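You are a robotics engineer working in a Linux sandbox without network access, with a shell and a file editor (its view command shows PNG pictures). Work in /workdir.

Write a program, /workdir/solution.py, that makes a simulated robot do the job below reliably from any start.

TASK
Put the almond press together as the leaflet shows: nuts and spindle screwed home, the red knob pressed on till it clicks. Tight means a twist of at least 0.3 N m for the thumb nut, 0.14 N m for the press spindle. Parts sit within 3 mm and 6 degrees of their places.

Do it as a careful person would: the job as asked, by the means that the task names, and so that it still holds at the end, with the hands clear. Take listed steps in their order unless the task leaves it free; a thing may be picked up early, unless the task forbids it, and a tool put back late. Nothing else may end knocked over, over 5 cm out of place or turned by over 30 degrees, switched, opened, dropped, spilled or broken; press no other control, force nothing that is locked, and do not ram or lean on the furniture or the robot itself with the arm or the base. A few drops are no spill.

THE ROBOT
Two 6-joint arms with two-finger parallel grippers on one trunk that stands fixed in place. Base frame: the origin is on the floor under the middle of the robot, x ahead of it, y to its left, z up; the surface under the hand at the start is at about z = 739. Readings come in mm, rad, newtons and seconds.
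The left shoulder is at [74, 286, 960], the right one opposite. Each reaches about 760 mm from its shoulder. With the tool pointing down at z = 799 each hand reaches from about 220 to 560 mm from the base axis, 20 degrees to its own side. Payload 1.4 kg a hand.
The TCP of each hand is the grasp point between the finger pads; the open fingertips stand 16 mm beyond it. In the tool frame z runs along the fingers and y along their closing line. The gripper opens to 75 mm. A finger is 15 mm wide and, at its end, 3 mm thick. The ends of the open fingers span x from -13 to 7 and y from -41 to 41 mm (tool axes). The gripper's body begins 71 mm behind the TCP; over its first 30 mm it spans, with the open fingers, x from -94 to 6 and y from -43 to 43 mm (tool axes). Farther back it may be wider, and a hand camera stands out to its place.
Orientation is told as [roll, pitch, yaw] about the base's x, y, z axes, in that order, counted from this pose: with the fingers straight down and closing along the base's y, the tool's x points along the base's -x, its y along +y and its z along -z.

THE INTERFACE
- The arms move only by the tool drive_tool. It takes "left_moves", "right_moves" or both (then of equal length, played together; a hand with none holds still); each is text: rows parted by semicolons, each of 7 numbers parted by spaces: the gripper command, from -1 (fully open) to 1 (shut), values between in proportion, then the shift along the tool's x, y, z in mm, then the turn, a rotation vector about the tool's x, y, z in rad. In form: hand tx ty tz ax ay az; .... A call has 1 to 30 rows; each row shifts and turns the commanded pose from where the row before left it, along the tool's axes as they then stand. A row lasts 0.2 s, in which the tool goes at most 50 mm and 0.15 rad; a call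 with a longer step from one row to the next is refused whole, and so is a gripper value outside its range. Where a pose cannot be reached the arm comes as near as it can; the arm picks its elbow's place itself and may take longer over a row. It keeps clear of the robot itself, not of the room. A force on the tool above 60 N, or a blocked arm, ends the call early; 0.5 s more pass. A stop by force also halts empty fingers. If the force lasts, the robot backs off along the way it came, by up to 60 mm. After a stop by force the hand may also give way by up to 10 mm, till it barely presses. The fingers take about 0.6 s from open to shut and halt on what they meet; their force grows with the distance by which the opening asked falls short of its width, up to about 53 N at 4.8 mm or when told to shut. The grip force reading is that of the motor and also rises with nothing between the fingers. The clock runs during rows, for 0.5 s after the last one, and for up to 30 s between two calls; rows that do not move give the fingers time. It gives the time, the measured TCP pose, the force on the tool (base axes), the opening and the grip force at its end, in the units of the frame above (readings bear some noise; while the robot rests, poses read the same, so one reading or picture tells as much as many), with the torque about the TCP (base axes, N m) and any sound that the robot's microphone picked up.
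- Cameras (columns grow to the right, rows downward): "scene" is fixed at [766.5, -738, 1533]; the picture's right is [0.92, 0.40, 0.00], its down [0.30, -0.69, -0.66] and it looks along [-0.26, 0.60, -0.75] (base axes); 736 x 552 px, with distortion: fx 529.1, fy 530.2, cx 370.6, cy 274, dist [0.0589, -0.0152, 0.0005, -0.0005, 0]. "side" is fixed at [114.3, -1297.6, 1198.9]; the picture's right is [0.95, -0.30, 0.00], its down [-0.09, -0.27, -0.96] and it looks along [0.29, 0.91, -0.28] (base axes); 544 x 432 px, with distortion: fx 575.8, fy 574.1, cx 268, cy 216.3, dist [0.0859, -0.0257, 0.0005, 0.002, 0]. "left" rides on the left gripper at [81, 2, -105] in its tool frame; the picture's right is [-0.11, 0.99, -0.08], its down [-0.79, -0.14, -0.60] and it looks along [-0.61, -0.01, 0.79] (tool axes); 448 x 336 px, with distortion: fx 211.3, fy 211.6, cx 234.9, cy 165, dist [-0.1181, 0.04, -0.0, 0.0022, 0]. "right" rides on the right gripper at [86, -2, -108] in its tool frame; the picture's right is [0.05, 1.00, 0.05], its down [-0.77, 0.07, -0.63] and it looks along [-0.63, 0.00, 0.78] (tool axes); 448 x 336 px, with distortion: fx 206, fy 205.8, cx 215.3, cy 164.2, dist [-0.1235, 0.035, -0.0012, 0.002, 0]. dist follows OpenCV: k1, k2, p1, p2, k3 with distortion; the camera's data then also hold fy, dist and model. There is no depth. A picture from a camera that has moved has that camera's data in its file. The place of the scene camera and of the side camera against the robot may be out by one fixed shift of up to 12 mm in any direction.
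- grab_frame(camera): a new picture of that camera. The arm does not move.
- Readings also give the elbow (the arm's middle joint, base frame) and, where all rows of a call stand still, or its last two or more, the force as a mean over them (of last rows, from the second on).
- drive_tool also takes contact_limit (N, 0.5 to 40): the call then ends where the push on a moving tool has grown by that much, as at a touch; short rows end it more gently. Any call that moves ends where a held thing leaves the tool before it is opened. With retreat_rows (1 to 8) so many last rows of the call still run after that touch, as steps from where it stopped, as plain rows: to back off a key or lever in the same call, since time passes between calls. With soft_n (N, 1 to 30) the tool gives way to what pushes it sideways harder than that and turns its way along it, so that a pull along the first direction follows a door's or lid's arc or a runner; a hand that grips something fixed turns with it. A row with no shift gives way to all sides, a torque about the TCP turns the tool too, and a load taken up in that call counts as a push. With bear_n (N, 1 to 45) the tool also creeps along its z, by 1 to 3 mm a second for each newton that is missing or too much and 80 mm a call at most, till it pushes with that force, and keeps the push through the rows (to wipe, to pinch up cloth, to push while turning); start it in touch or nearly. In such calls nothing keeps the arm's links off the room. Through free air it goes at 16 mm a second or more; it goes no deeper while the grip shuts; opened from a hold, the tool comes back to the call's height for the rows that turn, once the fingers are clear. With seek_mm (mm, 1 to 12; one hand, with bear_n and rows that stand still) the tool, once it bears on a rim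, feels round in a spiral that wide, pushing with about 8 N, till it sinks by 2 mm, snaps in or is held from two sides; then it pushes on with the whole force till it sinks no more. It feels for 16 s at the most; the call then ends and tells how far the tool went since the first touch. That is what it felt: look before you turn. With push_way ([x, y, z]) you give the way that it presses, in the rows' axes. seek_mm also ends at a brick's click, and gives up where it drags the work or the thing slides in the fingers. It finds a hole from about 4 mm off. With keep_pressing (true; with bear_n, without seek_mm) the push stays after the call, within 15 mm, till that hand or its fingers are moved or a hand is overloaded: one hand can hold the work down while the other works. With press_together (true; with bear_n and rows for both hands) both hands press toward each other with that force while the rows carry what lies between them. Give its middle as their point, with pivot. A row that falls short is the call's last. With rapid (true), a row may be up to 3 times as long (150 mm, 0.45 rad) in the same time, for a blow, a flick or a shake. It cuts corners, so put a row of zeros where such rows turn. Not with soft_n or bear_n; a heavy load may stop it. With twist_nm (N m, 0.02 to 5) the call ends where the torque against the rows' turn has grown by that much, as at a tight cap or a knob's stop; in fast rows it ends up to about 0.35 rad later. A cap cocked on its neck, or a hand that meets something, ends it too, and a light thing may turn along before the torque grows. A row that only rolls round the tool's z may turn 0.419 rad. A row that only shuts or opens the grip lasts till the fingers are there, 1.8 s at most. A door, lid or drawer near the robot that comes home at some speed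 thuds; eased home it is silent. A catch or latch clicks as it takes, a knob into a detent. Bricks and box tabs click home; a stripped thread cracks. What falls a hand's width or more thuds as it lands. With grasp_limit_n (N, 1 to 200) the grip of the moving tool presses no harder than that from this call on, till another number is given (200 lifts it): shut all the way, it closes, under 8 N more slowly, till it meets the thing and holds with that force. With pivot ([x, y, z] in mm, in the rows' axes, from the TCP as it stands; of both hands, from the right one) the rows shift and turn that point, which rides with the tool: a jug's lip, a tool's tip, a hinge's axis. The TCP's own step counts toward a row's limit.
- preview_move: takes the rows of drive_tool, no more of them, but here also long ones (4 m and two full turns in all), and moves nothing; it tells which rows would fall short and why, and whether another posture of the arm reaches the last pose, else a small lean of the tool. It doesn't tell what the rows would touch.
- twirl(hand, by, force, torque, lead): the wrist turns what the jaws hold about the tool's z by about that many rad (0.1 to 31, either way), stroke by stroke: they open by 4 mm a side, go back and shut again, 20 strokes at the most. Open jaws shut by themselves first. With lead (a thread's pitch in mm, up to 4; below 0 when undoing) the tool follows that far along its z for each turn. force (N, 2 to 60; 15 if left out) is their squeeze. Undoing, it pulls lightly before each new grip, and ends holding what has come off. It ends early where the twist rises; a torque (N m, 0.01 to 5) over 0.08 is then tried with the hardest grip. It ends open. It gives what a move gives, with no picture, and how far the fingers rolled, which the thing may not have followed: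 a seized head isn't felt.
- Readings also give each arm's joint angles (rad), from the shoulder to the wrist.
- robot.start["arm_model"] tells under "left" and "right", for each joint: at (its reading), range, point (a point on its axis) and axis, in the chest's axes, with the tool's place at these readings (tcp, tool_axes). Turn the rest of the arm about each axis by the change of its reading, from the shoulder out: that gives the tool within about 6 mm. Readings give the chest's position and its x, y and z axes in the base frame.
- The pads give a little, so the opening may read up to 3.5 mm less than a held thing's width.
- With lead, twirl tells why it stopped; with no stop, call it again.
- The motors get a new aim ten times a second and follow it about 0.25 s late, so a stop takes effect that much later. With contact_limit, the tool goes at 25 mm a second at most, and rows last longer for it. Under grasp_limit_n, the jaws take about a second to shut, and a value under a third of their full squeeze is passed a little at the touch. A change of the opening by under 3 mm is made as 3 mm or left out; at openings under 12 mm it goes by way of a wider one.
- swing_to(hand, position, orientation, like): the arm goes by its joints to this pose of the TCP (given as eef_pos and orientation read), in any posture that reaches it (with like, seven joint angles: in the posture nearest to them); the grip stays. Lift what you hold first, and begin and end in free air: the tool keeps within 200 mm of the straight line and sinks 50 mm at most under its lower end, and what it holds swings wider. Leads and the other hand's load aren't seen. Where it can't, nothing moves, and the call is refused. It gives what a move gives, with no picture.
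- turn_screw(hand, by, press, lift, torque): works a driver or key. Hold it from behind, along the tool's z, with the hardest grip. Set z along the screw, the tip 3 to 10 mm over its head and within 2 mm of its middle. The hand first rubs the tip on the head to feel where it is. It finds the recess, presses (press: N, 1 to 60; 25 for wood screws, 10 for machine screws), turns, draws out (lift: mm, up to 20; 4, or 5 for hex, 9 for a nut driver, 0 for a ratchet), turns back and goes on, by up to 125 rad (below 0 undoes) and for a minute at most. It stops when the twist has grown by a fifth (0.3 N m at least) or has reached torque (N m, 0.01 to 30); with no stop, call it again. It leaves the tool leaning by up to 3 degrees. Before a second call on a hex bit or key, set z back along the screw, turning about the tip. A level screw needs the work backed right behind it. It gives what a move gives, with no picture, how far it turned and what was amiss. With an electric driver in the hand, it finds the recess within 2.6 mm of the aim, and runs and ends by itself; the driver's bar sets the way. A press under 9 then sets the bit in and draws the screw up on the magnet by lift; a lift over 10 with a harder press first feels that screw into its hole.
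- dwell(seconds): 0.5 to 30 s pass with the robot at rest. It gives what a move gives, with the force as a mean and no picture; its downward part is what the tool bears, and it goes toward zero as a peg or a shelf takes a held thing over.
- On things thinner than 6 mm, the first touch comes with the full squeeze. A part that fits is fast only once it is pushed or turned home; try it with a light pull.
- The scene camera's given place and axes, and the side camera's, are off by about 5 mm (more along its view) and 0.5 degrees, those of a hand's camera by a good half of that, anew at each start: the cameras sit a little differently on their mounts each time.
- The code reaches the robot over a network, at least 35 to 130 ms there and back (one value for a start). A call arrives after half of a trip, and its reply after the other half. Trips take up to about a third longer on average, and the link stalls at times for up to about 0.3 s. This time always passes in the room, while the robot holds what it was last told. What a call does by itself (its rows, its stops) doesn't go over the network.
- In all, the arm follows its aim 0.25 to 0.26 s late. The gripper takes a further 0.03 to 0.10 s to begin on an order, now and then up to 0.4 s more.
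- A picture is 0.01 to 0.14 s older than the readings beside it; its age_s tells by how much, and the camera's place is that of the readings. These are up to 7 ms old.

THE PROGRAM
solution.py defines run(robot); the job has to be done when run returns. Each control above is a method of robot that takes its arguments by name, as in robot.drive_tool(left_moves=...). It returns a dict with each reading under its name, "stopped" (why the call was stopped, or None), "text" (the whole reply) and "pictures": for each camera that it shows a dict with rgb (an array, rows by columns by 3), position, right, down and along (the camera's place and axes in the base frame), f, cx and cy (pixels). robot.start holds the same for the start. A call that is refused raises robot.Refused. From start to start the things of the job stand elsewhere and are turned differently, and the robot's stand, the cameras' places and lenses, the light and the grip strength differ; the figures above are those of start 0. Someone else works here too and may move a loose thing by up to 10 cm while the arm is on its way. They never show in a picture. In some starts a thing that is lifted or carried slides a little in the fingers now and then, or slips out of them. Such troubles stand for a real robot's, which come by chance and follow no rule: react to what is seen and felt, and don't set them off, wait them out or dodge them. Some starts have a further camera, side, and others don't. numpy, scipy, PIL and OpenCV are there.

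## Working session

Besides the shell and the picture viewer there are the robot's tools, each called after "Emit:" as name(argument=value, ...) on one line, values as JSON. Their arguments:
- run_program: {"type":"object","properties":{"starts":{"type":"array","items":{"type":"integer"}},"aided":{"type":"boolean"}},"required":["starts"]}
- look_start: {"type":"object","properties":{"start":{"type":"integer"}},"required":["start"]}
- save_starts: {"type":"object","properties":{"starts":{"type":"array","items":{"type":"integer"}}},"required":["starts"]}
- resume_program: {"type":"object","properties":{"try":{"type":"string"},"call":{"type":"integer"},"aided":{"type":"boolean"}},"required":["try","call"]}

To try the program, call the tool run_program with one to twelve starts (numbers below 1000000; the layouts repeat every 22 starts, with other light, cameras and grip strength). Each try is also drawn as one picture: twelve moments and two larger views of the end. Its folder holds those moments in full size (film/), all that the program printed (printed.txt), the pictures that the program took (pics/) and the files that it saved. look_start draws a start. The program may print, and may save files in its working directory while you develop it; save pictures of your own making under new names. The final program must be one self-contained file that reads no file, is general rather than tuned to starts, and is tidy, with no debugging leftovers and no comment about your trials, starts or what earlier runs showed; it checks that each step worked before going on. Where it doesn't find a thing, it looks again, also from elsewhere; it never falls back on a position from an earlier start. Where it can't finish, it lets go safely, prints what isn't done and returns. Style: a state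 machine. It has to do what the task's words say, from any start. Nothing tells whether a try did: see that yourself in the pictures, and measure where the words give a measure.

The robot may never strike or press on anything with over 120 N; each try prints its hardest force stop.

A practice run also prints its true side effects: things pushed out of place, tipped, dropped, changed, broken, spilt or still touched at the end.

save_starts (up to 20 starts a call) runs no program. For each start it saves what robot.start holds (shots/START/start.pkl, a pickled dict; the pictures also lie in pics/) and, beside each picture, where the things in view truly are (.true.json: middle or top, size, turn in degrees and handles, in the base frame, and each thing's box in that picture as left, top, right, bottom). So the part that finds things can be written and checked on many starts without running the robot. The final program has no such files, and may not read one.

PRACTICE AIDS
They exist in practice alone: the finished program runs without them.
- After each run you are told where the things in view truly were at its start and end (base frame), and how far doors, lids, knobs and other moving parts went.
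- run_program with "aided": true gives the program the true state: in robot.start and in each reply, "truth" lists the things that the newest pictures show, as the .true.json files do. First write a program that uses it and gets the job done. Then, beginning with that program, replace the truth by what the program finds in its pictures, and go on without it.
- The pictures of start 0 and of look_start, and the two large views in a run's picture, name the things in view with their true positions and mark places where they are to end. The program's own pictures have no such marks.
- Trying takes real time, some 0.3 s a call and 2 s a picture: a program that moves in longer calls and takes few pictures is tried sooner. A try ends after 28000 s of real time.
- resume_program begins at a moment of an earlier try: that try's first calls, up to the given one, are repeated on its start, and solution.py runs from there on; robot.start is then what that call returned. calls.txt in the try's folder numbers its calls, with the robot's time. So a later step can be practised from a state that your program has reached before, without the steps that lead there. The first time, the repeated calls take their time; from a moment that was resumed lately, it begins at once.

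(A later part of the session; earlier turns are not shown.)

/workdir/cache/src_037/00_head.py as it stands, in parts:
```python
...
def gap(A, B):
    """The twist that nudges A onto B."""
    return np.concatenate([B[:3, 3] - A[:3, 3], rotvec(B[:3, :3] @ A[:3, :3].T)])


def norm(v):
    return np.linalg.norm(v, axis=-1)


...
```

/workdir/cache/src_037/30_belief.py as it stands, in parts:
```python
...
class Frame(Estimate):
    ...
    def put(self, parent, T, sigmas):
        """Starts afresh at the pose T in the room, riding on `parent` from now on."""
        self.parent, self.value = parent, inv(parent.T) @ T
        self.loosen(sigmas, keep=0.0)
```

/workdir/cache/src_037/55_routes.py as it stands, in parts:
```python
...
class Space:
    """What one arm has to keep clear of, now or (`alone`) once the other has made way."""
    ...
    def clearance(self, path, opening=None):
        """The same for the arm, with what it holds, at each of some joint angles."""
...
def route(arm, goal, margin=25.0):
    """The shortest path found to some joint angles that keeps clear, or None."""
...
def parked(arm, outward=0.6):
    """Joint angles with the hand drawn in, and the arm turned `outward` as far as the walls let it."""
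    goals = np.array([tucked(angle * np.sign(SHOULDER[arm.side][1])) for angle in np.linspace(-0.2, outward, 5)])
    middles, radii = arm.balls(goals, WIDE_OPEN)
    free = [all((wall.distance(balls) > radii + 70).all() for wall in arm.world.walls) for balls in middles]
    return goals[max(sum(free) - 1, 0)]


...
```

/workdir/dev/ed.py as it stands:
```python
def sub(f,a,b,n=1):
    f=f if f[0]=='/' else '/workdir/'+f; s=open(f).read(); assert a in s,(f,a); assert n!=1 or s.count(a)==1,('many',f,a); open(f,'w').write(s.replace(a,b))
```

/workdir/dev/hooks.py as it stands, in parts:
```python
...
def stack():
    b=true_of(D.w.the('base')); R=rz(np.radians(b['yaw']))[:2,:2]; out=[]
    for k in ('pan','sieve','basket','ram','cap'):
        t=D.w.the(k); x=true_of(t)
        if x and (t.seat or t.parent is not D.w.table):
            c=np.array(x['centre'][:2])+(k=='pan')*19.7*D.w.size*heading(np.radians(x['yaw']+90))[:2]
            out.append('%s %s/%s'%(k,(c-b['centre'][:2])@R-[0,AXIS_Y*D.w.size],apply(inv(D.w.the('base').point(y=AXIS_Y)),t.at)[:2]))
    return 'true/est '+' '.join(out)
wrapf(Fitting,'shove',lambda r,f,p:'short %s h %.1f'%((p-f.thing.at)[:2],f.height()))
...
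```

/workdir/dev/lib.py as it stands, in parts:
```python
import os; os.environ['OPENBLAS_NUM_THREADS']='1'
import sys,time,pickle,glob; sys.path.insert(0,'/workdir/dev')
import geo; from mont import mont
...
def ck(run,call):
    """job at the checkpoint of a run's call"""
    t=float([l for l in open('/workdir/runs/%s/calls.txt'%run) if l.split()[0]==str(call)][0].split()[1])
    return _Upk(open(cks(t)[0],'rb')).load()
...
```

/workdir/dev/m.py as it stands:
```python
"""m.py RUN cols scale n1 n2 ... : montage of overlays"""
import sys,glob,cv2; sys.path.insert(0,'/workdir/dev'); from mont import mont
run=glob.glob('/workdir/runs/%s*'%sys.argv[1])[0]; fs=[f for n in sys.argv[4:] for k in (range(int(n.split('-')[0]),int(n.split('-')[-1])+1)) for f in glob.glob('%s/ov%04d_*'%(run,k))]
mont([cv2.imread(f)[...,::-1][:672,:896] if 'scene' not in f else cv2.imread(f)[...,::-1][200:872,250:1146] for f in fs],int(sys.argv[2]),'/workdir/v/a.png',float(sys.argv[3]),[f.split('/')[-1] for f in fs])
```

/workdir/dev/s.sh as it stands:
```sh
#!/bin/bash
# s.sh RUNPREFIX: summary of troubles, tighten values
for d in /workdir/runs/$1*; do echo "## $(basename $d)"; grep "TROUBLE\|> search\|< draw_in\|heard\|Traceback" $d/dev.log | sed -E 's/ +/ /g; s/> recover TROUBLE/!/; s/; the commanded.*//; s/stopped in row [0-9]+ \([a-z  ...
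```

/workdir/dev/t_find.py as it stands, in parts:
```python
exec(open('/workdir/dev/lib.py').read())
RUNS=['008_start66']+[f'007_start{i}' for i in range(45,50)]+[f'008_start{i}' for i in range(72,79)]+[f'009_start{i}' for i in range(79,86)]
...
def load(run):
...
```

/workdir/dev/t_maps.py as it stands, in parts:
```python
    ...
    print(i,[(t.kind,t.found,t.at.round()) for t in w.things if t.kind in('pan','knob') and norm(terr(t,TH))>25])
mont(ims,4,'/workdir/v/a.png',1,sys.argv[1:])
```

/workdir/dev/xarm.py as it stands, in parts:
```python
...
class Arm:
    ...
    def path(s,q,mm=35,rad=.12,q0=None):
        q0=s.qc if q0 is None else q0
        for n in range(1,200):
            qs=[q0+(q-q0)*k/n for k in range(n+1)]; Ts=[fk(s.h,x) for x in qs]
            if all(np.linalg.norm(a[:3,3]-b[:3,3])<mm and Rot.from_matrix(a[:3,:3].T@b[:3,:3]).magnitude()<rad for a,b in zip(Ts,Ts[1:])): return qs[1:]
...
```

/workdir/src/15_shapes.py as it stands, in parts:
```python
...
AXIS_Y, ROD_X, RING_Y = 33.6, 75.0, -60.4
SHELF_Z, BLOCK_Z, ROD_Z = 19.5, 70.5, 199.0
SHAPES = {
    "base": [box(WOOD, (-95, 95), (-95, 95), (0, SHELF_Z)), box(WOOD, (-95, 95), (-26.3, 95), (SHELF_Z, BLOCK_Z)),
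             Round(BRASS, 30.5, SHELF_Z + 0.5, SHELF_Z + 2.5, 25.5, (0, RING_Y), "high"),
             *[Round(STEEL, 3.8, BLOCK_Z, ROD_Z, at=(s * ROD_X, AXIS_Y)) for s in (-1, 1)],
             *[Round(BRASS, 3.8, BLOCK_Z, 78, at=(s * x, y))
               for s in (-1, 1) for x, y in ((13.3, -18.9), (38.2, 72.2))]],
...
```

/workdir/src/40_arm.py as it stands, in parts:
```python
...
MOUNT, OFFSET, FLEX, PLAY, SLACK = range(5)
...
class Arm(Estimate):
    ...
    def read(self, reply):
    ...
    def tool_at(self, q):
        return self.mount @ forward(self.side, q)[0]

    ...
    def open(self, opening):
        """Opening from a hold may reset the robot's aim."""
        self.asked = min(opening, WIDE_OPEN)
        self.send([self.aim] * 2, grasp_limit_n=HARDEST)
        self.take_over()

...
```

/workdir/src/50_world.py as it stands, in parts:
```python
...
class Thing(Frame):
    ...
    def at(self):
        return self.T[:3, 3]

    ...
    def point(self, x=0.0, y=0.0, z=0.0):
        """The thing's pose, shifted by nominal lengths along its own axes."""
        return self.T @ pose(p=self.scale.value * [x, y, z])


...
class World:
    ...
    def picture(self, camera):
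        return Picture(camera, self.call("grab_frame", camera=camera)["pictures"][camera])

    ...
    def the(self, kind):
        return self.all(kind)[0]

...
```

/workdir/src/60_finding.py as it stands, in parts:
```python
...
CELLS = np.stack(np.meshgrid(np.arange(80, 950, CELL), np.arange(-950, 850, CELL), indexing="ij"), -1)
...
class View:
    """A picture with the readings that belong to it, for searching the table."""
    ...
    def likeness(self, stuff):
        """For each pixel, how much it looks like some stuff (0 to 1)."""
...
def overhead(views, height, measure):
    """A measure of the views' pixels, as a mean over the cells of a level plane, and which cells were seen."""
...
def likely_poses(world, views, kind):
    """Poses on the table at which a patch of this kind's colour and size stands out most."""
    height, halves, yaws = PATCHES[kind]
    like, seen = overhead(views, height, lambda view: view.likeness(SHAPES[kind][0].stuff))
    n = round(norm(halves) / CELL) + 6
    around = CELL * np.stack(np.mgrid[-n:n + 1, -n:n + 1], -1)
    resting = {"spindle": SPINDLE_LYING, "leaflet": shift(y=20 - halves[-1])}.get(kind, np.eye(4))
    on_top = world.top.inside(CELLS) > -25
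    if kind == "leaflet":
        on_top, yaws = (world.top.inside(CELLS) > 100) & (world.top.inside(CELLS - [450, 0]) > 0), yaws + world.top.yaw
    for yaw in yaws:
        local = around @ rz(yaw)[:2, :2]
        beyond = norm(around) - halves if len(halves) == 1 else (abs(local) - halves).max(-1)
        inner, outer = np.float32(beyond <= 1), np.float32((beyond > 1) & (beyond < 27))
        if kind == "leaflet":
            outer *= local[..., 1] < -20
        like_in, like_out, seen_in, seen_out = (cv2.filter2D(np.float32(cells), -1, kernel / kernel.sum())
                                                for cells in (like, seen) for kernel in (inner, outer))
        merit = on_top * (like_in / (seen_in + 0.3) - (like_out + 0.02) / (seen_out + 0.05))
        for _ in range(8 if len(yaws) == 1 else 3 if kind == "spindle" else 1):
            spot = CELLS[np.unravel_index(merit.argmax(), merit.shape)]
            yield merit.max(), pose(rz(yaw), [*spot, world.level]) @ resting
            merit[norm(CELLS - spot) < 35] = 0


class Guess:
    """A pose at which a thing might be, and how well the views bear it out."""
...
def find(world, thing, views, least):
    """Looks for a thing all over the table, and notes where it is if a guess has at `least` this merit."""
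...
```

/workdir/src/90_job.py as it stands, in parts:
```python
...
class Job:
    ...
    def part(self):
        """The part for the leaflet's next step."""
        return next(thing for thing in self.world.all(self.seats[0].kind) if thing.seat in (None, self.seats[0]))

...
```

Emit:
run_program(starts=[20,21,156,158], aided=true)

```text
start 20: the program ran to its end; ended at 2018 s after 1071 calls; force stops 0; side effects: none; picture: runs/039_start20/film.png
truly, at the start (base frame, mm): press base middle [391.0, -140.0, 829.0], turned 2.0 degrees; catch cup middle [378.0, 227.0, 751.0], turned 126.0 degrees; cup strainer middle [517.0, -554.0, 745.0], turned 97.0 degrees; drip pan middle [438.0, 92.0, 744.0], turned -63.0 degrees; sieve plate middle [419.0, -420.0, 743.0], turned -142.0 degrees; pulp basket middle [526.0, 237.0, 761.0], turned 18.0 degrees; press ram middle [658.0, -56.0, 764.0], turned 45.0 degrees; thrust cap middle [648.0, -134.0, 739.0], turned -72.0 degrees; press yoke middle [506.0, -395.0, 743.0], turned -71.0 degrees; spacer tube middle [577.0, -356.0, 786.0], turned -81.0 degrees; spacer tube middle [615.0, -402.0, 786.0], turned -26.0 degrees; press spindle middle [420.0, -316.0, 743.0], turned -113.0 degrees; press knob middle [280.0, 342.0, 740.0], turned 125.0 degrees; thumb nut middle [568.0, -262.0, 741.0], turned 50.0 degrees; thumb nut middle [265.0, 203.0, 741.0], turned 84.0 degrees
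truly, at the end (base frame, mm): press base middle [350.0, -110.0, 829.0], turned 0.0 degrees; catch cup middle [351.0, -169.0, 771.0], turned 57.0 degrees; cup strainer middle [351.0, -168.0, 786.0], turned -142.0 degrees; drip pan middle [349.0, -96.0, 813.0], turned 0.0 degrees; sieve plate middle [349.0, -78.0, 816.0], turned -51.0 degrees; pulp basket middle [349.0, -78.0, 838.0], turned -23.0 degrees; press ram middle [350.0, -78.0, 842.0], turned 86.0 degrees; thrust cap middle [350.0, -78.0, 872.0], turned -51.0 degrees; press yoke middle [350.0, -78.0, 909.0], turned 0.0 degrees; spacer tube middle [422.0, -78.0, 851.0], turned -37.0 degrees; spacer tube middle [278.0, -78.0, 851.0], turned 55.0 degrees; press spindle middle [350.0, -78.0, 919.0], turned -174.0 degrees; press knob middle [350.0, -78.0, 955.0], turned -5.0 degrees; thumb nut middle [278.0, -78.0, 920.0], turned 150.0 degrees; thumb nut middle [422.0, -77.0, 920.0], turned 106.0 degrees

start 21: the program ran to its end; ended at 1936 s after 1009 calls; force stops 0; side effects: none; picture: runs/039_start21/film.png
truly, at the start (base frame, mm): press base middle [425.0, -205.0, 836.0], turned 88.0 degrees; catch cup middle [276.0, -222.0, 752.0], turned -51.0 degrees; cup strainer middle [305.0, -622.0, 746.0], turned 78.0 degrees; drip pan middle [592.0, 107.0, 745.0], turned 17.0 degrees; sieve plate middle [372.0, -513.0, 743.0], turned -85.0 degrees; pulp basket middle [518.0, -16.0, 763.0], turned 7.0 degrees; press ram middle [325.0, 219.0, 767.0], turned 167.0 degrees; thrust cap middle [438.0, -378.0, 740.0], turned -116.0 degrees; press yoke middle [478.0, -555.0, 743.0], turned 76.0 degrees; spacer tube middle [583.0, -439.0, 790.0], turned 29.0 degrees; spacer tube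 middle [563.0, -500.0, 790.0], turned -146.0 degrees; press spindle middle [618.0, -219.0, 744.0], turned 155.0 degrees; press knob middle [449.0, 199.0, 741.0], turned -135.0 degrees; thumb nut middle [297.0, 31.0, 741.0], turned 97.0 degrees; thumb nut middle [489.0, -759.0, 741.0], turned -34.0 degrees; spindle holder middle [563.0, -500.0, 748.0], turned -108.0 degrees
truly, at the end (base frame, mm): press base middle [425.0, -205.0, 836.0], turned 87.0 degrees; catch cup middle [488.0, -209.0, 774.0], turned -113.0 degrees; cup strainer middle [487.0, -208.0, 790.0], turned 136.0 degrees; drip pan middle [411.0, -205.0, 819.0], turned 87.0 degrees; sieve plate middle [390.0, -204.0, 821.0], turned -37.0 degrees; pulp basket middle [390.0, -204.0, 846.0], turned 55.0 degrees; press ram middle [389.0, -204.0, 850.0], turned 85.0 degrees; thrust cap middle [389.0, -204.0, 881.0], turned -79.0 degrees; press yoke middle [390.0, -204.0, 921.0], turned -93.0 degrees; spacer tube middle [387.0, -281.0, 859.0], turned 45.0 degrees; spacer tube middle [394.0, -127.0, 859.0], turned -99.0 degrees; press spindle middle [390.0, -204.0, 932.0], turned 1.0 degrees; press knob middle [390.0, -204.0, 970.0], turned -167.0 degrees; thumb nut middle [394.0, -127.0, 933.0], turned -143.0 degrees; thumb nut middle [387.0, -281.0, 933.0], turned 166.0 degrees

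start 156: the program ran to its end; ended at 2266 s after 1145 calls; force stops 0; side effects: none; picture: runs/039_start156/film.png
truly, at the start (base frame, mm): press base middle [475.0, -108.0, 839.0], turned 172.0 degrees; catch cup middle [389.0, 57.0, 761.0], turned 80.0 degrees; cup strainer middle [420.0, -354.0, 755.0], turned 169.0 degrees; drip pan middle [568.0, 121.0, 754.0], turned -88.0 degrees; sieve plate middle [530.0, -548.0, 753.0], turned -9.0 degrees; pulp basket middle [519.0, 394.0, 771.0], turned -90.0 degrees; press ram middle [434.0, 264.0, 774.0], turned -9.0 degrees; thrust cap middle [404.0, -435.0, 749.0], turned -39.0 degrees; press yoke middle [505.0, -384.0, 753.0], turned -89.0 degrees; spacer tube middle [567.0, -352.0, 796.0], turned -137.0 degrees; spacer tube middle [572.0, -412.0, 796.0], turned -29.0 degrees; press spindle middle [658.0, -294.0, 753.0], turned 155.0 degrees; press knob middle [343.0, -477.0, 750.0], turned 59.0 degrees; thumb nut middle [308.0, 344.0, 751.0], turned -178.0 degrees; thumb nut middle [363.0, 133.0, 751.0], turned -94.0 degrees; spindle holder middle [572.0, -412.0, 757.0], turned -85.0 degrees
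truly, at the end (base frame, mm): press base middle [366.0, -100.0, 839.0], turned -176.0 degrees; catch cup middle [361.0, -41.0, 781.0], turned 124.0 degrees; cup strainer middle [361.0, -41.0, 796.0], turned -126.0 degrees; drip pan middle [368.0, -114.0, 824.0], turned -176.0 degrees; sieve plate middle [368.0, -132.0, 826.0], turned 95.0 degrees; pulp basket middle [368.0, -132.0, 849.0], turned -137.0 degrees; press ram middle [367.0, -132.0, 852.0], turned -55.0 degrees; thrust cap middle [368.0, -132.0, 882.0], turned -16.0 degrees; press yoke middle [368.0, -133.0, 920.0], turned 4.0 degrees; spacer tube middle [441.0, -126.0, 861.0], turned -106.0 degrees; spacer tube middle [297.0, -138.0, 861.0], turned 13.0 degrees; press spindle middle [368.0, -133.0, 930.0], turned 10.0 degrees; press knob middle [368.0, -133.0, 966.0], turned 113.0 degrees; thumb nut middle [441.0, -127.0, 931.0], turned -37.0 degrees; thumb nut middle [296.0, -138.0, 931.0], turned 147.0 degrees; spindle holder middle [572.0, -412.0, 757.0], turned -85.0 degrees

start 158: the program ran to its end; ended at 2105 s after 1072 calls; force stops 0; side effects: none; picture: runs/039_start158/film.png
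truly, at the start (base frame, mm): press base middle [508.0, 49.0, 836.0], turned -89.0 degrees; catch cup middle [565.0, 258.0, 756.0], turned 115.0 degrees; cup strainer middle [285.0, 363.0, 750.0], turned -156.0 degrees; drip pan middle [522.0, 390.0, 749.0], turned -87.0 degrees; sieve plate middle [332.0, 118.0, 747.0], turned 99.0 degrees; pulp basket middle [417.0, 273.0, 766.0], turned -117.0 degrees; press ram middle [433.0, 511.0, 770.0], turned 76.0 degrees; thrust cap middle [440.0, -295.0, 744.0], turned 170.0 degrees; press yoke middle [351.0, -349.0, 747.0], turned 155.0 degrees; spacer tube middle [445.0, -136.0, 792.0], turned 146.0 degrees; spacer tube middle [478.0, -188.0, 792.0], turned 117.0 degrees; press spindle middle [683.0, -141.0, 748.0], turned -73.0 degrees; press knob middle [262.0, -38.0, 745.0], turned -22.0 degrees; thumb nut middle [346.0, -242.0, 745.0], turned 110.0 degrees; thumb nut middle [396.0, -95.0, 745.0], turned -117.0 degrees; spindle holder middle [478.0, -188.0, 752.0], turned -58.0 degrees
truly, at the end (base frame, mm): press base middle [373.0, 166.0, 836.0], turned -107.0 degrees; catch cup middle [317.0, 182.0, 776.0], turned 98.0 degrees; cup strainer middle [316.0, 182.0, 792.0], turned 108.0 degrees; drip pan middle [387.0, 161.0, 820.0], turned -107.0 degrees; sieve plate middle [405.0, 156.0, 822.0], turned 125.0 degrees; pulp basket middle [404.0, 156.0, 845.0], turned -118.0 degrees; press ram middle [404.0, 157.0, 849.0], turned 30.0 degrees; thrust cap middle [404.0, 156.0, 880.0], turned -136.0 degrees; press yoke middle [404.0, 157.0, 918.0], turned -107.0 degrees; spacer tube middle [384.0, 86.0, 858.0], turned 177.0 degrees; spacer tube middle [427.0, 228.0, 858.0], turned 168.0 degrees; press spindle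 middle [404.0, 157.0, 928.0], turned 94.0 degrees; press knob middle [404.0, 157.0, 965.0], turned -79.0 degrees; thumb nut middle [426.0, 227.0, 929.0], turned 11.0 degrees; thumb nut middle [384.0, 86.0, 929.0], turned 98.0 degrees; spindle holder middle [477.0, -188.0, 752.0], turned -58.0 degrees
```

```bash
cd /workdir; dev/s.sh 039 30 | sed 's/[0-9]* > search base|//g'; for d in runs/039*; do echo "## $d"; grep "REFIND\|refind trouble" $d/dev.log | sed -E 's/ +/ /g'; grep "glance_round true/est" $d/dev.log | sed -E 's/ +/ /g; s/\[ /[/g; s/true\/est//' | grep cap | cut -c1-220; grep "press_turned" $d/dev.log | sed -E 's/ +/ /g' | awk '{printf "%s/%s/%s ", $5,$7,$NF}'; echo; done
```

```text
## 039_start156
1131 [drive_tool] heard: snap|
T 0.52 left 1.6; T 0.50 left 0.4; T 0.40 left 0.2; pecks: cup:1 strainer:1 pan:1 sieve:1 basket:5 ram:3 cap:1 cap:1 tube:1 tube:1 yoke:1 nut:1 nut:1 spindle:1 knob:1
## 039_start158
1057 [drive_tool] heard: snap|
T 0.50 left 1.0; T 0.59 left 1.3; T 0.62 left -0.6; pecks: cup:1 strainer:1 pan:1 sieve:1 basket:1 ram:2 cap:2 tube:1 tube:1 yoke:1 nut:1 nut:1 spindle:1 knob:1
## 039_start20
1057 [drive_tool] heard: snap|
T 0.04 left -0.4; T 0.54 left -0.0; T 0.53 left 0.1; T 0.50 left 0.7; pecks: cup:1 strainer:1 pan:1 sieve:1 basket:1 ram:1 cap:1 tube:1 tube:1 yoke:1 nut:2 nut:1 spindle:1 knob:2
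## 039_start21
995 [drive_tool] heard: snap|
T 0.51 left 1.1; T 0.51 left -0.3; T 0.34 left -1.6; pecks: cup:1 strainer:1 pan:1 sieve:1 basket:1 ram:1 cap:1 tube:1 tube:1 yoke:1 nut:1 nut:1 spindle:1 knob:1
## runs/039_start156
 236 456 REFIND 11 True [ 0.6 -0.3 -1.2 -0. -0. -0.3]
 513 902 REFIND 7 True [ 0.4 -0. -1.4 -0. -0. -0.2]
 666 1190 REFIND 4 True [ 0.2 0.2 -0.8 -0. -0. -0. ]
 985 1950 REFIND 2 True [ 0.3 0.4 -0.5 0. -0. 0.2]
 514 902 < glance_round  pan [-0. 0.6]/[-0.6 -0.2] sieve [0.3 0.6]/[0.3 -0.6] basket [0.3 0.6]/[1.2 0.2] ram [1.3 0.5]/[-1.4 -1.3] cap [1.2 -0.5]/[0.6 -0.9]
-0.009/0.29/-176.0 -0.010/0.59/-176.0 -0.015/0.32/-176.0 -0.016/0.47/-176.0 -0.014/0.53/-176.0 -0.014/0.55/-176.0 -0.013/0.60/-176.0 -0.008/0.49/-176.0 
## runs/039_start158
 227 434 REFIND 11 True [-2.5 7.1 -0.9 -0. 0. 2.7]
 456 816 REFIND 7 True [-0.2 0.4 -1. 0. 0. 0. ]
 586 1067 REFIND 4 True [-0.5 0.7 -0.7 -0. -0. -0. ]
 879 1724 REFIND 2 True [-0.1 0.6 -0.8 0. -0. -0.2]
 457 816 < glance_round  pan [0.7 1.1]/[0.9 0.3] sieve [0.2 0.3]/[-1.1 -1. ] basket [0.5 -0.6]/[1.7 -2. ] ram [-0.5 -0.9]/[-0. 1.2] cap [-0.5 -0.9]/[0.2 -0.2]
0.003/0.31/-107.0 0.003/0.49/-107.0 0.002/0.54/-107.0 0.002/0.59/-107.0 -0.001/0.33/-107.0 0.000/0.37/-107.0 -0.000/0.43/-107.0 0.000/0.49/-107.0 -0.001/0.52/-107.0 -0.000/0.57/-107.0 0.001/0.55/-107.0 0.000/0.67/-107.0 -0.001/0.31/-107.0 -0.000/0.69/-107.0 
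## runs/039_start20
 175 339 REFIND 11 True [-0.1 0.2 -0.6 -0. -0. -0.1]
 367 660 REFIND 7 True [-0.2 0.3 -1. 0. 0. -0.1]
 488 883 REFIND 4 True [ 0.1 -0. -0.3 0. -0. -0. ]
 884 1647 REFIND 2 True [ 0.1 0.3 -1.5 -0. 0. 0.6]
 368 660 < glance_round  pan [-0.8 0.6]/[-0.5 0.5] sieve [-1.4 0.7]/[0.9 0.5] basket [-0.4 0.7]/[-2.9 -1.3] ram [-0.4 0.7]/[-4.6 3.3] cap [-0.4 0.7]/[0.4 -0. ]
-0.012/0.36/1.0 -0.012/0.42/1.0 -0.013/0.44/1.0 -0.012/0.45/1.0 -0.011/0.54/1.0 -0.012/0.53/1.0 -0.011/0.59/1.0 -0.010/0.60/1.0 -0.011/0.67/1.0 -0.010/0.32/1.0 -0.010/0.26/1.0 -0.008/0.32/1.0 -0.010/0.39/1.0 -0.010/0.40/1.0 -0.010/0.48/1.0 -0.010/0.47/1.0 -0.010/0.51/1.0 -0.011/0.54/1.0 -0.010/0.55/1.0 -0.010/0.61/1.0 -0.003/0.60/0.0 
## runs/039_start21
 162 310 REFIND 11 False [-0. -0. 0. 0. 0. -0.]
 344 616 REFIND 7 True [-0.3 -0.4 -0.6 0. -0. -0.1]
 469 853 REFIND 4 False [0. 0. 0. 0. 0. 0.]
 817 1561 REFIND 2 False [-0. -0. -0. -0. 0. -0.]
 345 616 < glance_round  pan [0.3 -1.2]/[0.1 -1. ] sieve [0.2 -0.4]/[-1.1 -1.5] basket [0.2 0.6]/[0.1 -1.2] ram [0.2 0.6]/[-0.3 -0.7] cap [0.2 0.6]/[-0.3 0.2]
-0.010/0.31/87.0 -0.011/0.40/87.0 -0.010/0.37/87.0 -0.011/0.50/87.0 -0.010/0.51/87.0 -0.010/0.57/87.0 -0.008/0.58/87.0 -0.001/0.30/87.0 -0.001/0.32/87.0 -0.001/0.39/87.0 -0.001/0.40/87.0 -0.003/0.41/87.0 -0.002/0.35/87.0 0.000/0.25/87.0 -0.001/0.25/87.0 -0.002/0.18/87.0 0.000/0.12/87.0 -0.000/0.29/87.0 0.002/0.45/87.0 0.001/0.52/87.0 0.001/0.55/87.0 0.001/0.58/87.0 -0.008/0.42/87.0 
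```

```bash
cd /workdir && cat dev/lib.py | head -40; cat > dev/t_refind.py <<'E'
import sys,glob,time; sys.path.insert(0,'/workdir/dev')
exec(open('/workdir/dev/lib.py').read())
class U(pickle.Unpickler):
    def persistent_load(s,n): return None if n=='ROBOT' else globals()[n]
V='-v' in sys.argv
for f in sorted(x for a in sys.argv[1:] if a!='-v' for x in glob.glob(a)):
    w,views,T=U(open(f,'rb')).load(); base=w.the('base'); t0=time.time()
    e=lambda X:(gap(T,X)*[1,1,1,57,57,57])[[0,1,5]].round(0)
    L=sorted(likely_poses(w,views,'base'),key=lambda p:abs(e(p[1])[2]))
    seen=[]; _imp=Guess.improve
    def imp(s,*a):
        a0=s.T; r=_imp(s,*a); seen.append((a0,s.T,s.merit,len(a[0]))); return r
    Guess.improve=imp; ok=find(w,base,views,0.3); Guess.improve=_imp
    b=max(seen[-5:],key=lambda s:s[2])
    print(f[9:],len(views),ok,'patch',[(round(float(p),2),e(X)) for p,X in L[:2]],'max %.2f'%max(p for p,_ in L),'best',e(b[1]),'%.2f'%b[2],'n',len(seen),'%.0fs'%(time.time()-t0))
    if V:
        base.put(w.table,T,np.zeros(6)); base.found=True
        cv2.imwrite('/workdir/v/a.png',np.hstack([cv2.resize(np.uint8(np.clip(v.picture.rgb-12,0,255)),(600,450)) for v in views])[...,::-1])
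E
python3 dev/t_refind.py 'runs/039*/refind*.pkl'; python3 dev/t_refind.py -v runs/039_start21/refind4.pkl
```

```text
import os; os.environ['OPENBLAS_NUM_THREADS']='1'
import sys,time,pickle,glob; sys.path.insert(0,'/workdir/dev')
import geo; from mont import mont
for f in sorted(glob.glob('/workdir/src/*.py')): exec(compile(open(f).read(),f,'exec'))
exec(open('/workdir/dev/aids.py').read())
class _Upk(pickle.Unpickler):
    def persistent_load(s,n): return None if n=='ROBOT' else globals()[n]
def cks(t,tol=.6):
    import glob
    return sorted([p for p in glob.glob('/workdir/ck/*.pkl') if abs(float(p.split('/')[-1].split('_')[0])-t)<tol],key=lambda p:abs(float(p.split('/')[-1].split('_')[0])-t))
def ck(run,call):
    """job at the checkpoint of a run's call"""
    t=float([l for l in open('/workdir/runs/%s/calls.txt'%run) if l.split()[0]==str(call)][0].split()[1])
    return _Upk(open(cks(t)[0],'rb')).load()
World.whim=0.0; Arm.adrift=False
start156/refind11.pkl 3 True patch [(0.25, array([  1., -12.,  -5.])), (0.22, array([ -4., -12.,  10.]))] max 0.25 best [ 1. -0. -1.] 0.54 n 29 3s
start156/refind2.pkl 3 True patch [(0.22, array([ 3., -8., -4.])), (0.18, array([ -2., -13.,  11.]))] max 0.22 best [ 0.  0. -0.] 0.58 n 29 4s
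start156/refind4.pkl 3 True patch [(0.19, array([  4., -18.,  -5.])), (0.17, array([ -1., -18.,  10.]))] max 0.19 best [ 1. -1. -1.] 0.54 n 29 3s
start156/refind7.pkl 3 True patch [(0.23, array([  6., -13.,  -5.])), (0.2, array([  1., -13.,  10.]))] max 0.23 best [ 2.  1. -1.] 0.46 n 29 3s
start158/refind11.pkl 3 True patch [(0.2, array([5., 8., 4.])), (0.15, array([  0.,  13., -10.]))] max 0.20 best [-2.  8.  3.] 0.57 n 29 3s
start158/refind2.pkl 3 True patch [(0.16, array([-2., -5.,  1.])), (0.12, array([-12.,  -5., -14.]))] max 0.16 best [-0.  1.  0.] 0.52 n 29 4s
start158/refind4.pkl 3 True patch [(0.18, array([ -2., -10.,   2.])), (0.13, array([ -2., -10., -13.]))] max 0.18 best [1. 0. 0.] 0.54 n 29 3s
start158/refind7.pkl 3 True patch [(0.2, array([  3., -10.,   2.])), (0.14, array([ -2.,  -5., -13.]))] max 0.20 best [ 1. -1. -1.] 0.48 n 29 3s
start20/refind11.pkl 3 True patch [(0.14, array([-1.,  6., -1.])), (0.09, array([ 4.,  1., 13.]))] max 0.14 best [1. 1. 0.] 0.51 n 29 3s
start20/refind2.pkl 3 True patch [(0.13, array([-0.,  0., -0.])), (0.09, array([-0., -5., 15.]))] max 0.13 best [-0. -1.  1.] 0.48 n 29 4s
start20/refind4.pkl 3 True patch [(0.17, array([-0.,  5., -1.])), (0.13, array([  5., -10.,  13.]))] max 0.17 best [ 0. -0.  1.] 0.48 n 29 3s
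start20/refind7.pkl 3 True patch [(0.15, array([-0.,  6., -2.])), (0.11, array([ 5., -4., 13.]))] max 0.15 best [-0.  1.  1.] 0.43 n 29 2s
start21/refind11.pkl 3 False patch [(0.1, array([  -7., -707.,    3.])), (0.11, array([ -27., -107.,  -12.]))] max 0.13 best [ -43.  -33. -105.] 0.04 n 29 2s
start21/refind2.pkl 3 False patch [(0.1, array([  -6., -707.,    3.])), (0.08, array([ 104., -697.,  -12.]))] max 0.13 best [ -77. -729.  135.] -0.07 n 29 2s
start21/refind4.pkl 3 False patch [(0.08, array([  -2., -107.,    3.])), (0.09, array([ -22., -112.,  -12.]))] max 0.11 best [ -71. -772.  -39.] -0.04 n 29 2s
start21/refind7.pkl 3 True patch [(0.11, array([-12.,  -7.,   3.])), (0.1, array([ -22., -107.,  -12.]))] max 0.13 best [ 1.  1. -0.] 0.46 n 29 2s
start21/refind4.pkl 3 False patch [(0.08, array([  -2., -107.,    3.])), (0.09, array([ -22., -112.,  -12.]))] max 0.11 best [ -71. -772.  -39.] -0.04 n 29 2s
```

View /workdir/v/a.png

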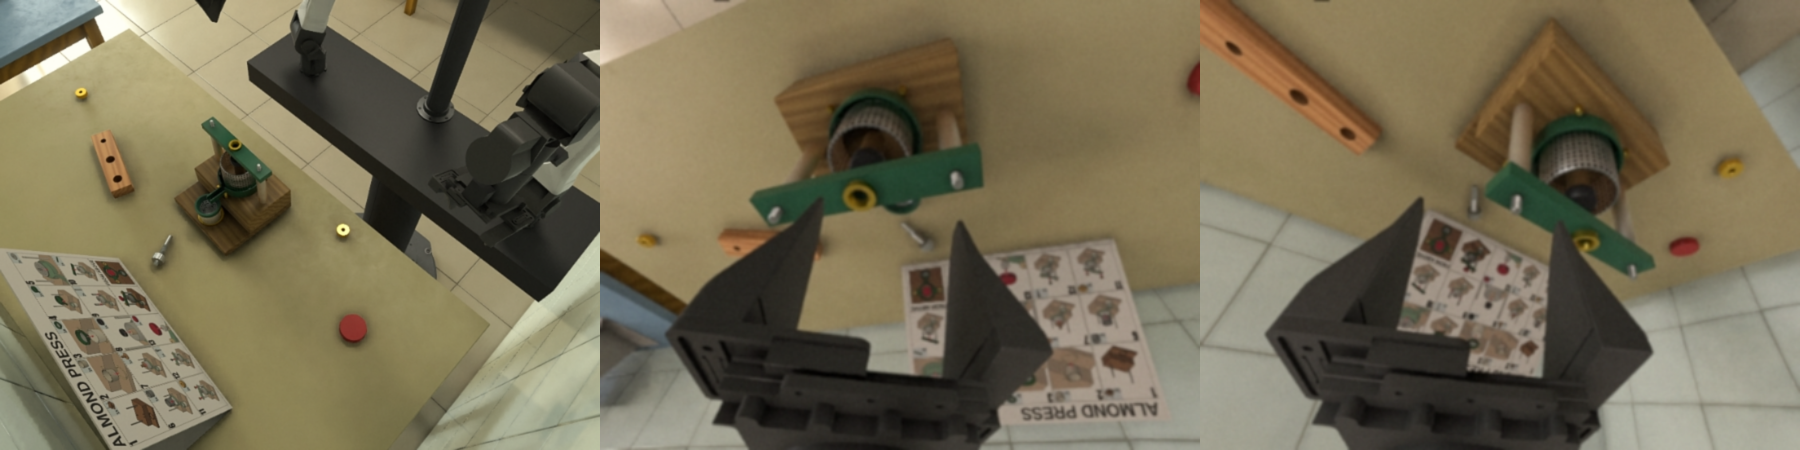

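```bash
cd /workdir && grep -n "TABLE, WOOD\|= range(" src/10_solids.py; python3 - <<'E'
import sys; sys.path.insert(0,'dev')
from ed import sub
S='src/'
s=open(S+'60_finding.py').read()
if 'motley' not in s:
  sub(S+'60_finding.py','''    like, seen = overhead(views, height, lambda view: view.likeness(SHAPES[kind][0].stuff))
''','''    motley = kind == "base" and any(part.seat for part in world.things)
    like, seen = overhead(views, height, View.oddness if motley else lambda view: view.likeness(SHAPES[kind][0].stuff))
''')
E
python3 dev/t_refind.py 'runs/039*/refind*.pkl' | sed 's/array//g'
```

```text
3:TABLE, WOOD, BRASS, STEEL, GREEN, RED, BLACK, CREAM, MESH, FINGER, SHINE = range(11)
start156/refind11.pkl 3 True patch [(0.31, ([ 6., -2., -5.])), (0.29, ([11., -2., 10.]))] max 0.31 best [0. 1. 0.] 0.56 n 29 3s
start156/refind2.pkl 3 True patch [(0.25, ([ 8., -3., -4.])), (0.23, ([13.,  2., 11.]))] max 0.25 best [1. 0. 0.] 0.59 n 29 4s
start156/refind4.pkl 3 True patch [(0.3, ([14., -3., -5.])), (0.27, ([ 9., -3., 10.]))] max 0.30 best [ 1. -0. -1.] 0.57 n 29 3s
start156/refind7.pkl 3 True patch [(0.3, ([11., -3., -5.])), (0.27, ([11., -3., 10.]))] max 0.30 best [ 1.  0. -0.] 0.50 n 29 3s
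start158/refind11.pkl 3 True patch [(0.27, ([10.,  8.,  4.])), (0.23, ([ 20.,   8., -10.]))] max 0.27 best [-3.  7.  2.] 0.59 n 29 3s
start158/refind2.pkl 3 False patch [(0.16, ([ 328., -670.,    1.])), (0.15, ([-167., -260.,  -14.]))] max 0.18 best [ 391. -716. -129.] 0.03 n 29 2s
start158/refind4.pkl 3 True patch [(0.18, ([-2., -5.,  2.])), (0.14, ([ 68., -15., -13.]))] max 0.24 best [ 1.  0. -0.] 0.54 n 29 3s
start158/refind7.pkl 3 True patch [(0.22, ([8., 0., 2.])), (0.17, ([ -2.,   5., -13.]))] max 0.22 best [ 1. -1.  0.] 0.49 n 29 3s
start20/refind11.pkl 3 True patch [(0.19, ([ 4., 21., -1.])), (0.2, ([ 9., 26., 13.]))] max 0.23 best [ 1.  2. -0.] 0.53 n 29 3s
start20/refind2.pkl 3 True patch [(0.19, ([ -0., -10.,  -0.])), (0.17, ([35., -5., 15.]))] max 0.19 best [0. 1. 1.] 0.51 n 29 4s
start20/refind4.pkl 3 False patch [(0.19, ([ 290., -615.,   -1.])), (0.24, ([ 285., -625.,   13.]))] max 0.28 best [ 312. -659.   32.] 0.01 n 29 2s
start20/refind7.pkl 3 True patch [(0.16, ([ 5., 26., -2.])), (0.18, ([15.,  6., 13.]))] max 0.21 best [-0.  3.  2.] 0.42 n 29 3s
start21/refind11.pkl 3 False patch [(0.29, ([ 518., -557.,    3.])), (0.29, ([ 508., -537.,  -12.]))] max 0.30 best [ 509. -598.  -86.] 0.01 n 29 2s
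start21/refind2.pkl 3 True patch [(0.17, ([-11.,  -2.,   3.])), (0.17, ([ 19.,  13., -12.]))] max 0.17 best [ 0. -0.  1.] 0.58 n 29 5s
start21/refind4.pkl 3 False patch [(0.41, ([ 518., -347.,    3.])), (0.41, ([ 518., -352.,  -12.]))] max 0.41 best [ 473. -354. -168.] 0.02 n 29 3s
start21/refind7.pkl 3 False patch [(0.36, ([ 518., -157.,    3.])), (0.34, ([ 508., -162.,  -12.]))] max 0.36 best [ 508. -200.  -40.] 0.03 n 29 2s
```

```bash
cd /workdir && python3 - <<'E'
import sys; sys.path.insert(0,'dev')
from ed import sub
S='src/'
s=open(S+'60_finding.py').read()
if 'has not got far' not in s:
  sub(S+'60_finding.py','''    if kind == "leaflet":
        on_top, yaws =''','''    if motley:  # a press that is half built has not got far from where it was last seen
        on_top &= norm(CELLS - world.the(kind).at[:2]) < 160
    if kind == "leaflet":
        on_top, yaws =''')
  sub(S+'60_finding.py','3 if kind == "spindle" else 1','3 if kind == "spindle" or motley else 1')
E
python3 dev/t_refind.py 'runs/039*/refind*.pkl' | sed 's/array//g' | sed -E 's/patch.*max/max/'
```

```text
start156/refind11.pkl 3 True max 0.31 best [ 0.  0. -0.] 0.57 n 77 6s
start156/refind2.pkl 3 True max 0.25 best [0. 0. 0.] 0.59 n 77 11s
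start156/refind4.pkl 3 True max 0.30 best [ 2. -0. -0.] 0.58 n 77 8s
start156/refind7.pkl 3 True max 0.30 best [ 1.  1. -0.] 0.49 n 77 7s
start158/refind11.pkl 3 True max 0.27 best [-2.  7.  3.] 0.58 n 77 8s
start158/refind2.pkl 3 True max 0.16 best [-0.  0.  0.] 0.52 n 77 12s
start158/refind4.pkl 3 True max 0.19 best [ 1. -0.  0.] 0.54 n 77 9s
start158/refind7.pkl 3 True max 0.22 best [ 1. -1. -0.] 0.48 n 77 7s
start20/refind11.pkl 3 True max 0.23 best [ 0. -0. -0.] 0.52 n 77 6s
start20/refind2.pkl 3 True max 0.19 best [0. 1. 1.] 0.51 n 77 8s
start20/refind4.pkl 3 True max 0.18 best [ 0. -1.  1.] 0.48 n 77 6s
start20/refind7.pkl 3 True max 0.21 best [-1.  2.  2.] 0.43 n 77 6s
start21/refind11.pkl 3 True max 0.21 best [ 1. -0.  0.] 0.55 n 77 6s
start21/refind2.pkl 3 True max 0.17 best [ 1.  0. -0.] 0.58 n 77 8s
start21/refind4.pkl 3 True max 0.17 best [-0.  1. -0.] 0.53 n 77 7s
start21/refind7.pkl 3 True max 0.21 best [ 1.  0. -0.] 0.47 n 77 6s
```

```bash
cd /workdir && awk '$1>=186 && $1<=250' runs/039_start158/dev.log | grep -v "< move\|< track" | sed -E 's/ +/ /g' | cut -c1-190 | head -50
```

```text
 187 366 < grasp left miss [-0.2 0.2 1.5] open 3.0 tilt 20 q [ 0.1 1.2 0.8 1. -0.3 -1.3] F [10.7 0.3 -0.1] M [-0.01, 0.08, -0.05]
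 188 368 == fit pan (ck 188) cpu 38
 189 368 < still_there (True, 'base at [365. 157. 738.] lean 0.0 | relerr [-9.9 -2.9 0.9] tilt 0 yaw -109.0/-110', 'size 0.986 level 737.1')
 192 378 < carry pan at [398. 142. 834.] lean 2.4 | relerr [-0.3 -0.1 -0.3] tilt 2 yaw -110.0/-110 q [-0.5 0.6 1.5 1. -0.3 -1.5]
 195 387 < look_at (True, 'dist 353')
 198 387 < measure base 0.91 cup 0.69 strainer 0.90 pan 0.98
 198 387 < watch off [ 1.7 -4. ] h 25.3 F [-6.6 4.9 -1.8] M [0.09, 0.0, -0.03] pan at [398. 142. 834.] lean 2.4 | relerr [-0.2 0.2 -0.4] tilt 2 yaw -109.0/-111
 204 393 < measure base 0.95 cup 0.69 strainer 0.90 pan 0.99
 204 393 < watch off [0.6 0.1] h 11.0 F [-7.4 5.9 -2.5] M [-0.18, -0.09, -0.07] pan at [397. 146. 820.] lean 0.1 | relerr [-0.4 -0.4 -0.6] tilt 1 yaw -109.0/-109
 205 396 < line_up off [ 1.9 -0.6] h 11.7 F [-0.4 0.9 -1.9] M [0.11, 0.0, 0.01]
 207 400 < dip off [-1.5 0.4] h 0.6 F [-5.3 4.5 1.5] M [0.1, 0.02, -0.07]
 208 402 < lower off [0.7 0. ] h 1.6 F [ 8. -4.6 -0.5] M [-0.1, 0.11, 0.06]
 211 402 < measure base 0.86 cup 0.69 strainer 0.87 pan 0.97
 211 402 < watch off [-0.4 0.3] h 0.5 F [ 8. -4.6 -0.5] M [-0.1, 0.11, 0.06] pan at [396. 147. 809.] lean 0.6 | relerr [-0.3 -0.2 -0.9] tilt 1 yaw -109.0/-110
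 211 402 < centre true/est pan [-0.5 -0.1]/[-0.1 -0.5]
 214 407 == check pan (ck 214) cpu 40
 217 407 < measure base 0.90 cup 0.72 strainer 1.00 pan 0.99
 217 407 < inspect (True, np.True_, 'miss', array([-1.3, 0.8, 0.3, -0.3, 0.3, -0.2]), 'pan at [395. 147. 809.] lean 0.5 | relerr [-0.2 0.4 -0.2] tilt 0 yaw -109.0/-110')
 217 407 == tick_off pan (ck 214) cpu 40
 217 407 == glance_round (ck 214) cpu 40
 217 407 > search base
 224 429 < look_at (True, 'dist 405')
 226 434 < look_at (True, 'dist 401')
 227 434 < weed missing ['base'] wrong []
 227 434 < weed missing [] wrong []
 227 434 < search base at [362. 165. 737.] lean 0.0 | relerr [-10.5 -1.5 -0.1] tilt 0 yaw -107.0/-107
 227 434 REFIND 11 True [-2.5 7.1 -0.9 -0. 0. 2.7]
 228 434 < glance_round true/est pan [-1.9 -1.7]/[-1. -1.8]
 228 434 == make_room (ck 226) cpu 44
 228 434 < choose_site (array([362.5, 164.6]), [])
 228 434 == choose (ck 226) cpu 44
 228 434 == take sieve (ck 226) cpu 44
 230 444 < still_there (True, 'sieve at [301. 622. 737.] lean 0.0 | relerr [-1.9 1.8 0.3] tilt 0 yaw -166.0/94', 'size 0.987 level 737.1')
 234 452 < grasp left miss [-0.4 -0.3 -1.3] open 8.4 tilt 10 q [0.9 0.8 1.7 0.5 0. 0.2] F [-2.4 -2.4 0.1] M [0.13, 0.01, -0.06]
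 235 454 == fit sieve (ck 235) cpu 44
 236 454 < still_there (True, 'base at [363. 164. 737.] lean 0.0 | relerr [-10.3 -1.6 -0.1] tilt 0 yaw -107.0/-107', 'size 0.987 level 737.2')
 239 463 < carry sieve at [391. 156. 843.] lean 1.2 | relerr [-1.3 0.4 1.9] tilt 1 yaw 123.0/23 q [-0.4 0.4 1.8 0.8 0. 0.1]
 242 472 < look_at (True, 'dist 297')
 245 472 < measure base 0.87 cup 0.83 strainer 0.81 pan 0.94 sieve 0.96
 245 472 < watch off [-0.3 -1.5] h 28.8 F [-7.6 4.8 -1.8] M [0.18, 0.09, -0.08] sieve at [393. 155. 842.] lean 1.0 | relerr [0.3 0.4 0.7] tilt 1 yaw 123.0/23
```

```bash
cd /workdir && awk '$1>=212 && $1<=228' runs/039_start158/calls.txt | tr '\n' ';'; cat > /tmp/t.py <<'E'
exec(open('/workdir/dev/lib.py').read())
np.set_printoptions(precision=1,suppress=True,linewidth=200)
job=ck('039_start158',214)[0]; w=job.world
for side in ('right','left'):
    a=w.arms[side]; p=route(a,parked(a)); sp=Space(a)
    print(side,'opening',a.opening,'q',a.q,'tcp',a.T[:3,3]); print(' clear',sp.clearance(p)); print(' tcp',a.tool_at(p)[::3,:3,3].round().tolist())
    a.motor=parked(a)-a.value[OFFSET]
b=w.the('base'); print([b.point(x,AXIS_Y,ROD_Z)[:3,3] for x in (-75,75)])
E
python3 /tmp/t.py; ls runs/039_start158 | grep "ov02[12]"; python3 dev/m.py 039_start158 3 1 215 216 217 222 224 226
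```

```text
212 403.5 s drive_tool;213 404.3 s swing_to;214 406.7 s drive_tool;215 406.8 s grab_frame;216 407.0 s grab_frame;217 407.2 s grab_frame;218 408.2 s swing_to;219 414.9 s drive_tool;220 416.7 s drive_tool;221 417.5 s swing_to;222 423.5 s drive_tool;223 423.6 s grab_frame;224 428.9 s drive_tool;225 429.0 s grab_frame;226 434.3 s drive_tool;227 434.4 s grab_frame;228 437.5 s grab_frame;right opening 74.9 q [1.3 0.1 2.  0.4 0.3 0.3] tcp [188.5  94.  946.2]
 clear [40.  40.  40.  40.  40.  40.  40.  40.  40.  33.8 40.  40.  34.8 40.  40.  40.  40.  40.  40.  40.  40.  40.  40.  40.  40.  40.  39.7 39.4 39.1 38.8 38.7 38.6 38.5]
 tcp [[188.0, 93.0, 947.0], [184.0, 76.0, 961.0], [213.0, 50.0, 971.0], [265.0, 8.0, 980.0], [316.0, -55.0, 990.0], [352.0, -137.0, 1002.0], [363.0, -227.0, 1015.0], [347.0, -310.0, 1028.0], [312.0, -373.0, 1040.0], [276.0, -411.0, 1049.0], [252.0, -427.0, 1054.0]]
left opening 19.0 q [-0.5  0.6  1.5  1.  -0.4 -1.6] tcp [435.9 122.7 864.7]
 clear [20.8 24.2 27.9 33.  35.  37.3 38.3 39.6 40.  40.  40.  40.  40.  40.  40.  40.  40.  40.  40.  40.  40.  40.  40.  39.5 39.  38.6 38.4 38.3]
 tcp [[435.0, 123.0, 866.0], [423.0, 129.0, 888.0], [395.0, 144.0, 929.0], [347.0, 168.0, 980.0], [344.0, 236.0, 1000.0], [327.0, 303.0, 1020.0], [300.0, 358.0, 1035.0], [272.0, 397.0, 1046.0], [251.0, 419.0, 1052.0], [244.0, 426.0, 1055.0]]
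[array([421. , 216.1, 934.5]), array([371.7,  76.6, 934.5])]
ov0210_scene.jpg
ov0211_right.jpg
ov0215_left.jpg
ov0216_scene.jpg
ov0217_right.jpg
ov0223_scene.jpg
ov0225_left.jpg
ov0227_left.jpg
ov0228_scene.jpg
```

View /workdir/v/a.png

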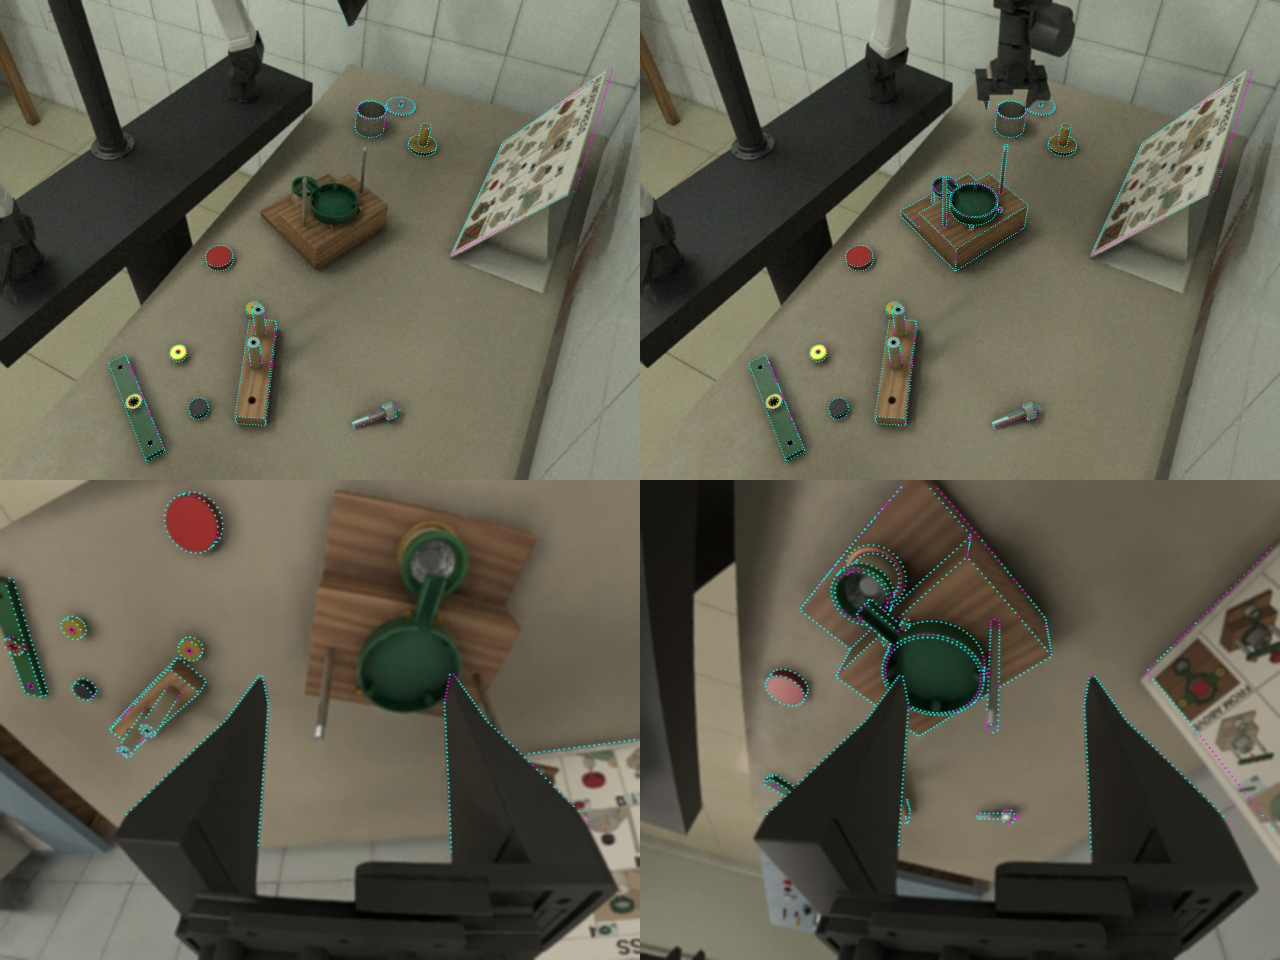

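```bash
cd /workdir && python3 - <<'E'
import cv2,numpy as np
d='runs/039_start158/'
ims=[cv2.imread(d+'ov%04d_%s.jpg'%k) for k in ((223,'scene'),(228,'scene'),(225,'left'),(227,'left'))]
print([i.shape for i in ims])
cv2.imwrite('v/a.png',np.vstack([np.hstack([cv2.resize(i,(640,480)) for i in ims[k:k+2]]) for k in (0,2)]))
E
ls runs/039_start158/pics | grep png | awk -F_ '$1>=218 && $1<=250' | tr '\n' ' '
```

```text
[(1104, 1472, 3), (1104, 1472, 3), (672, 896, 3), (672, 896, 3)]
221_left.png 222_scene.png 223_right.png 227_left.png 228_scene.png 229_right.png 234_left.png 235_scene.png 236_right.png 240_left.png 241_scene.png 242_right.png 248_scene.png 250_left.png 
```

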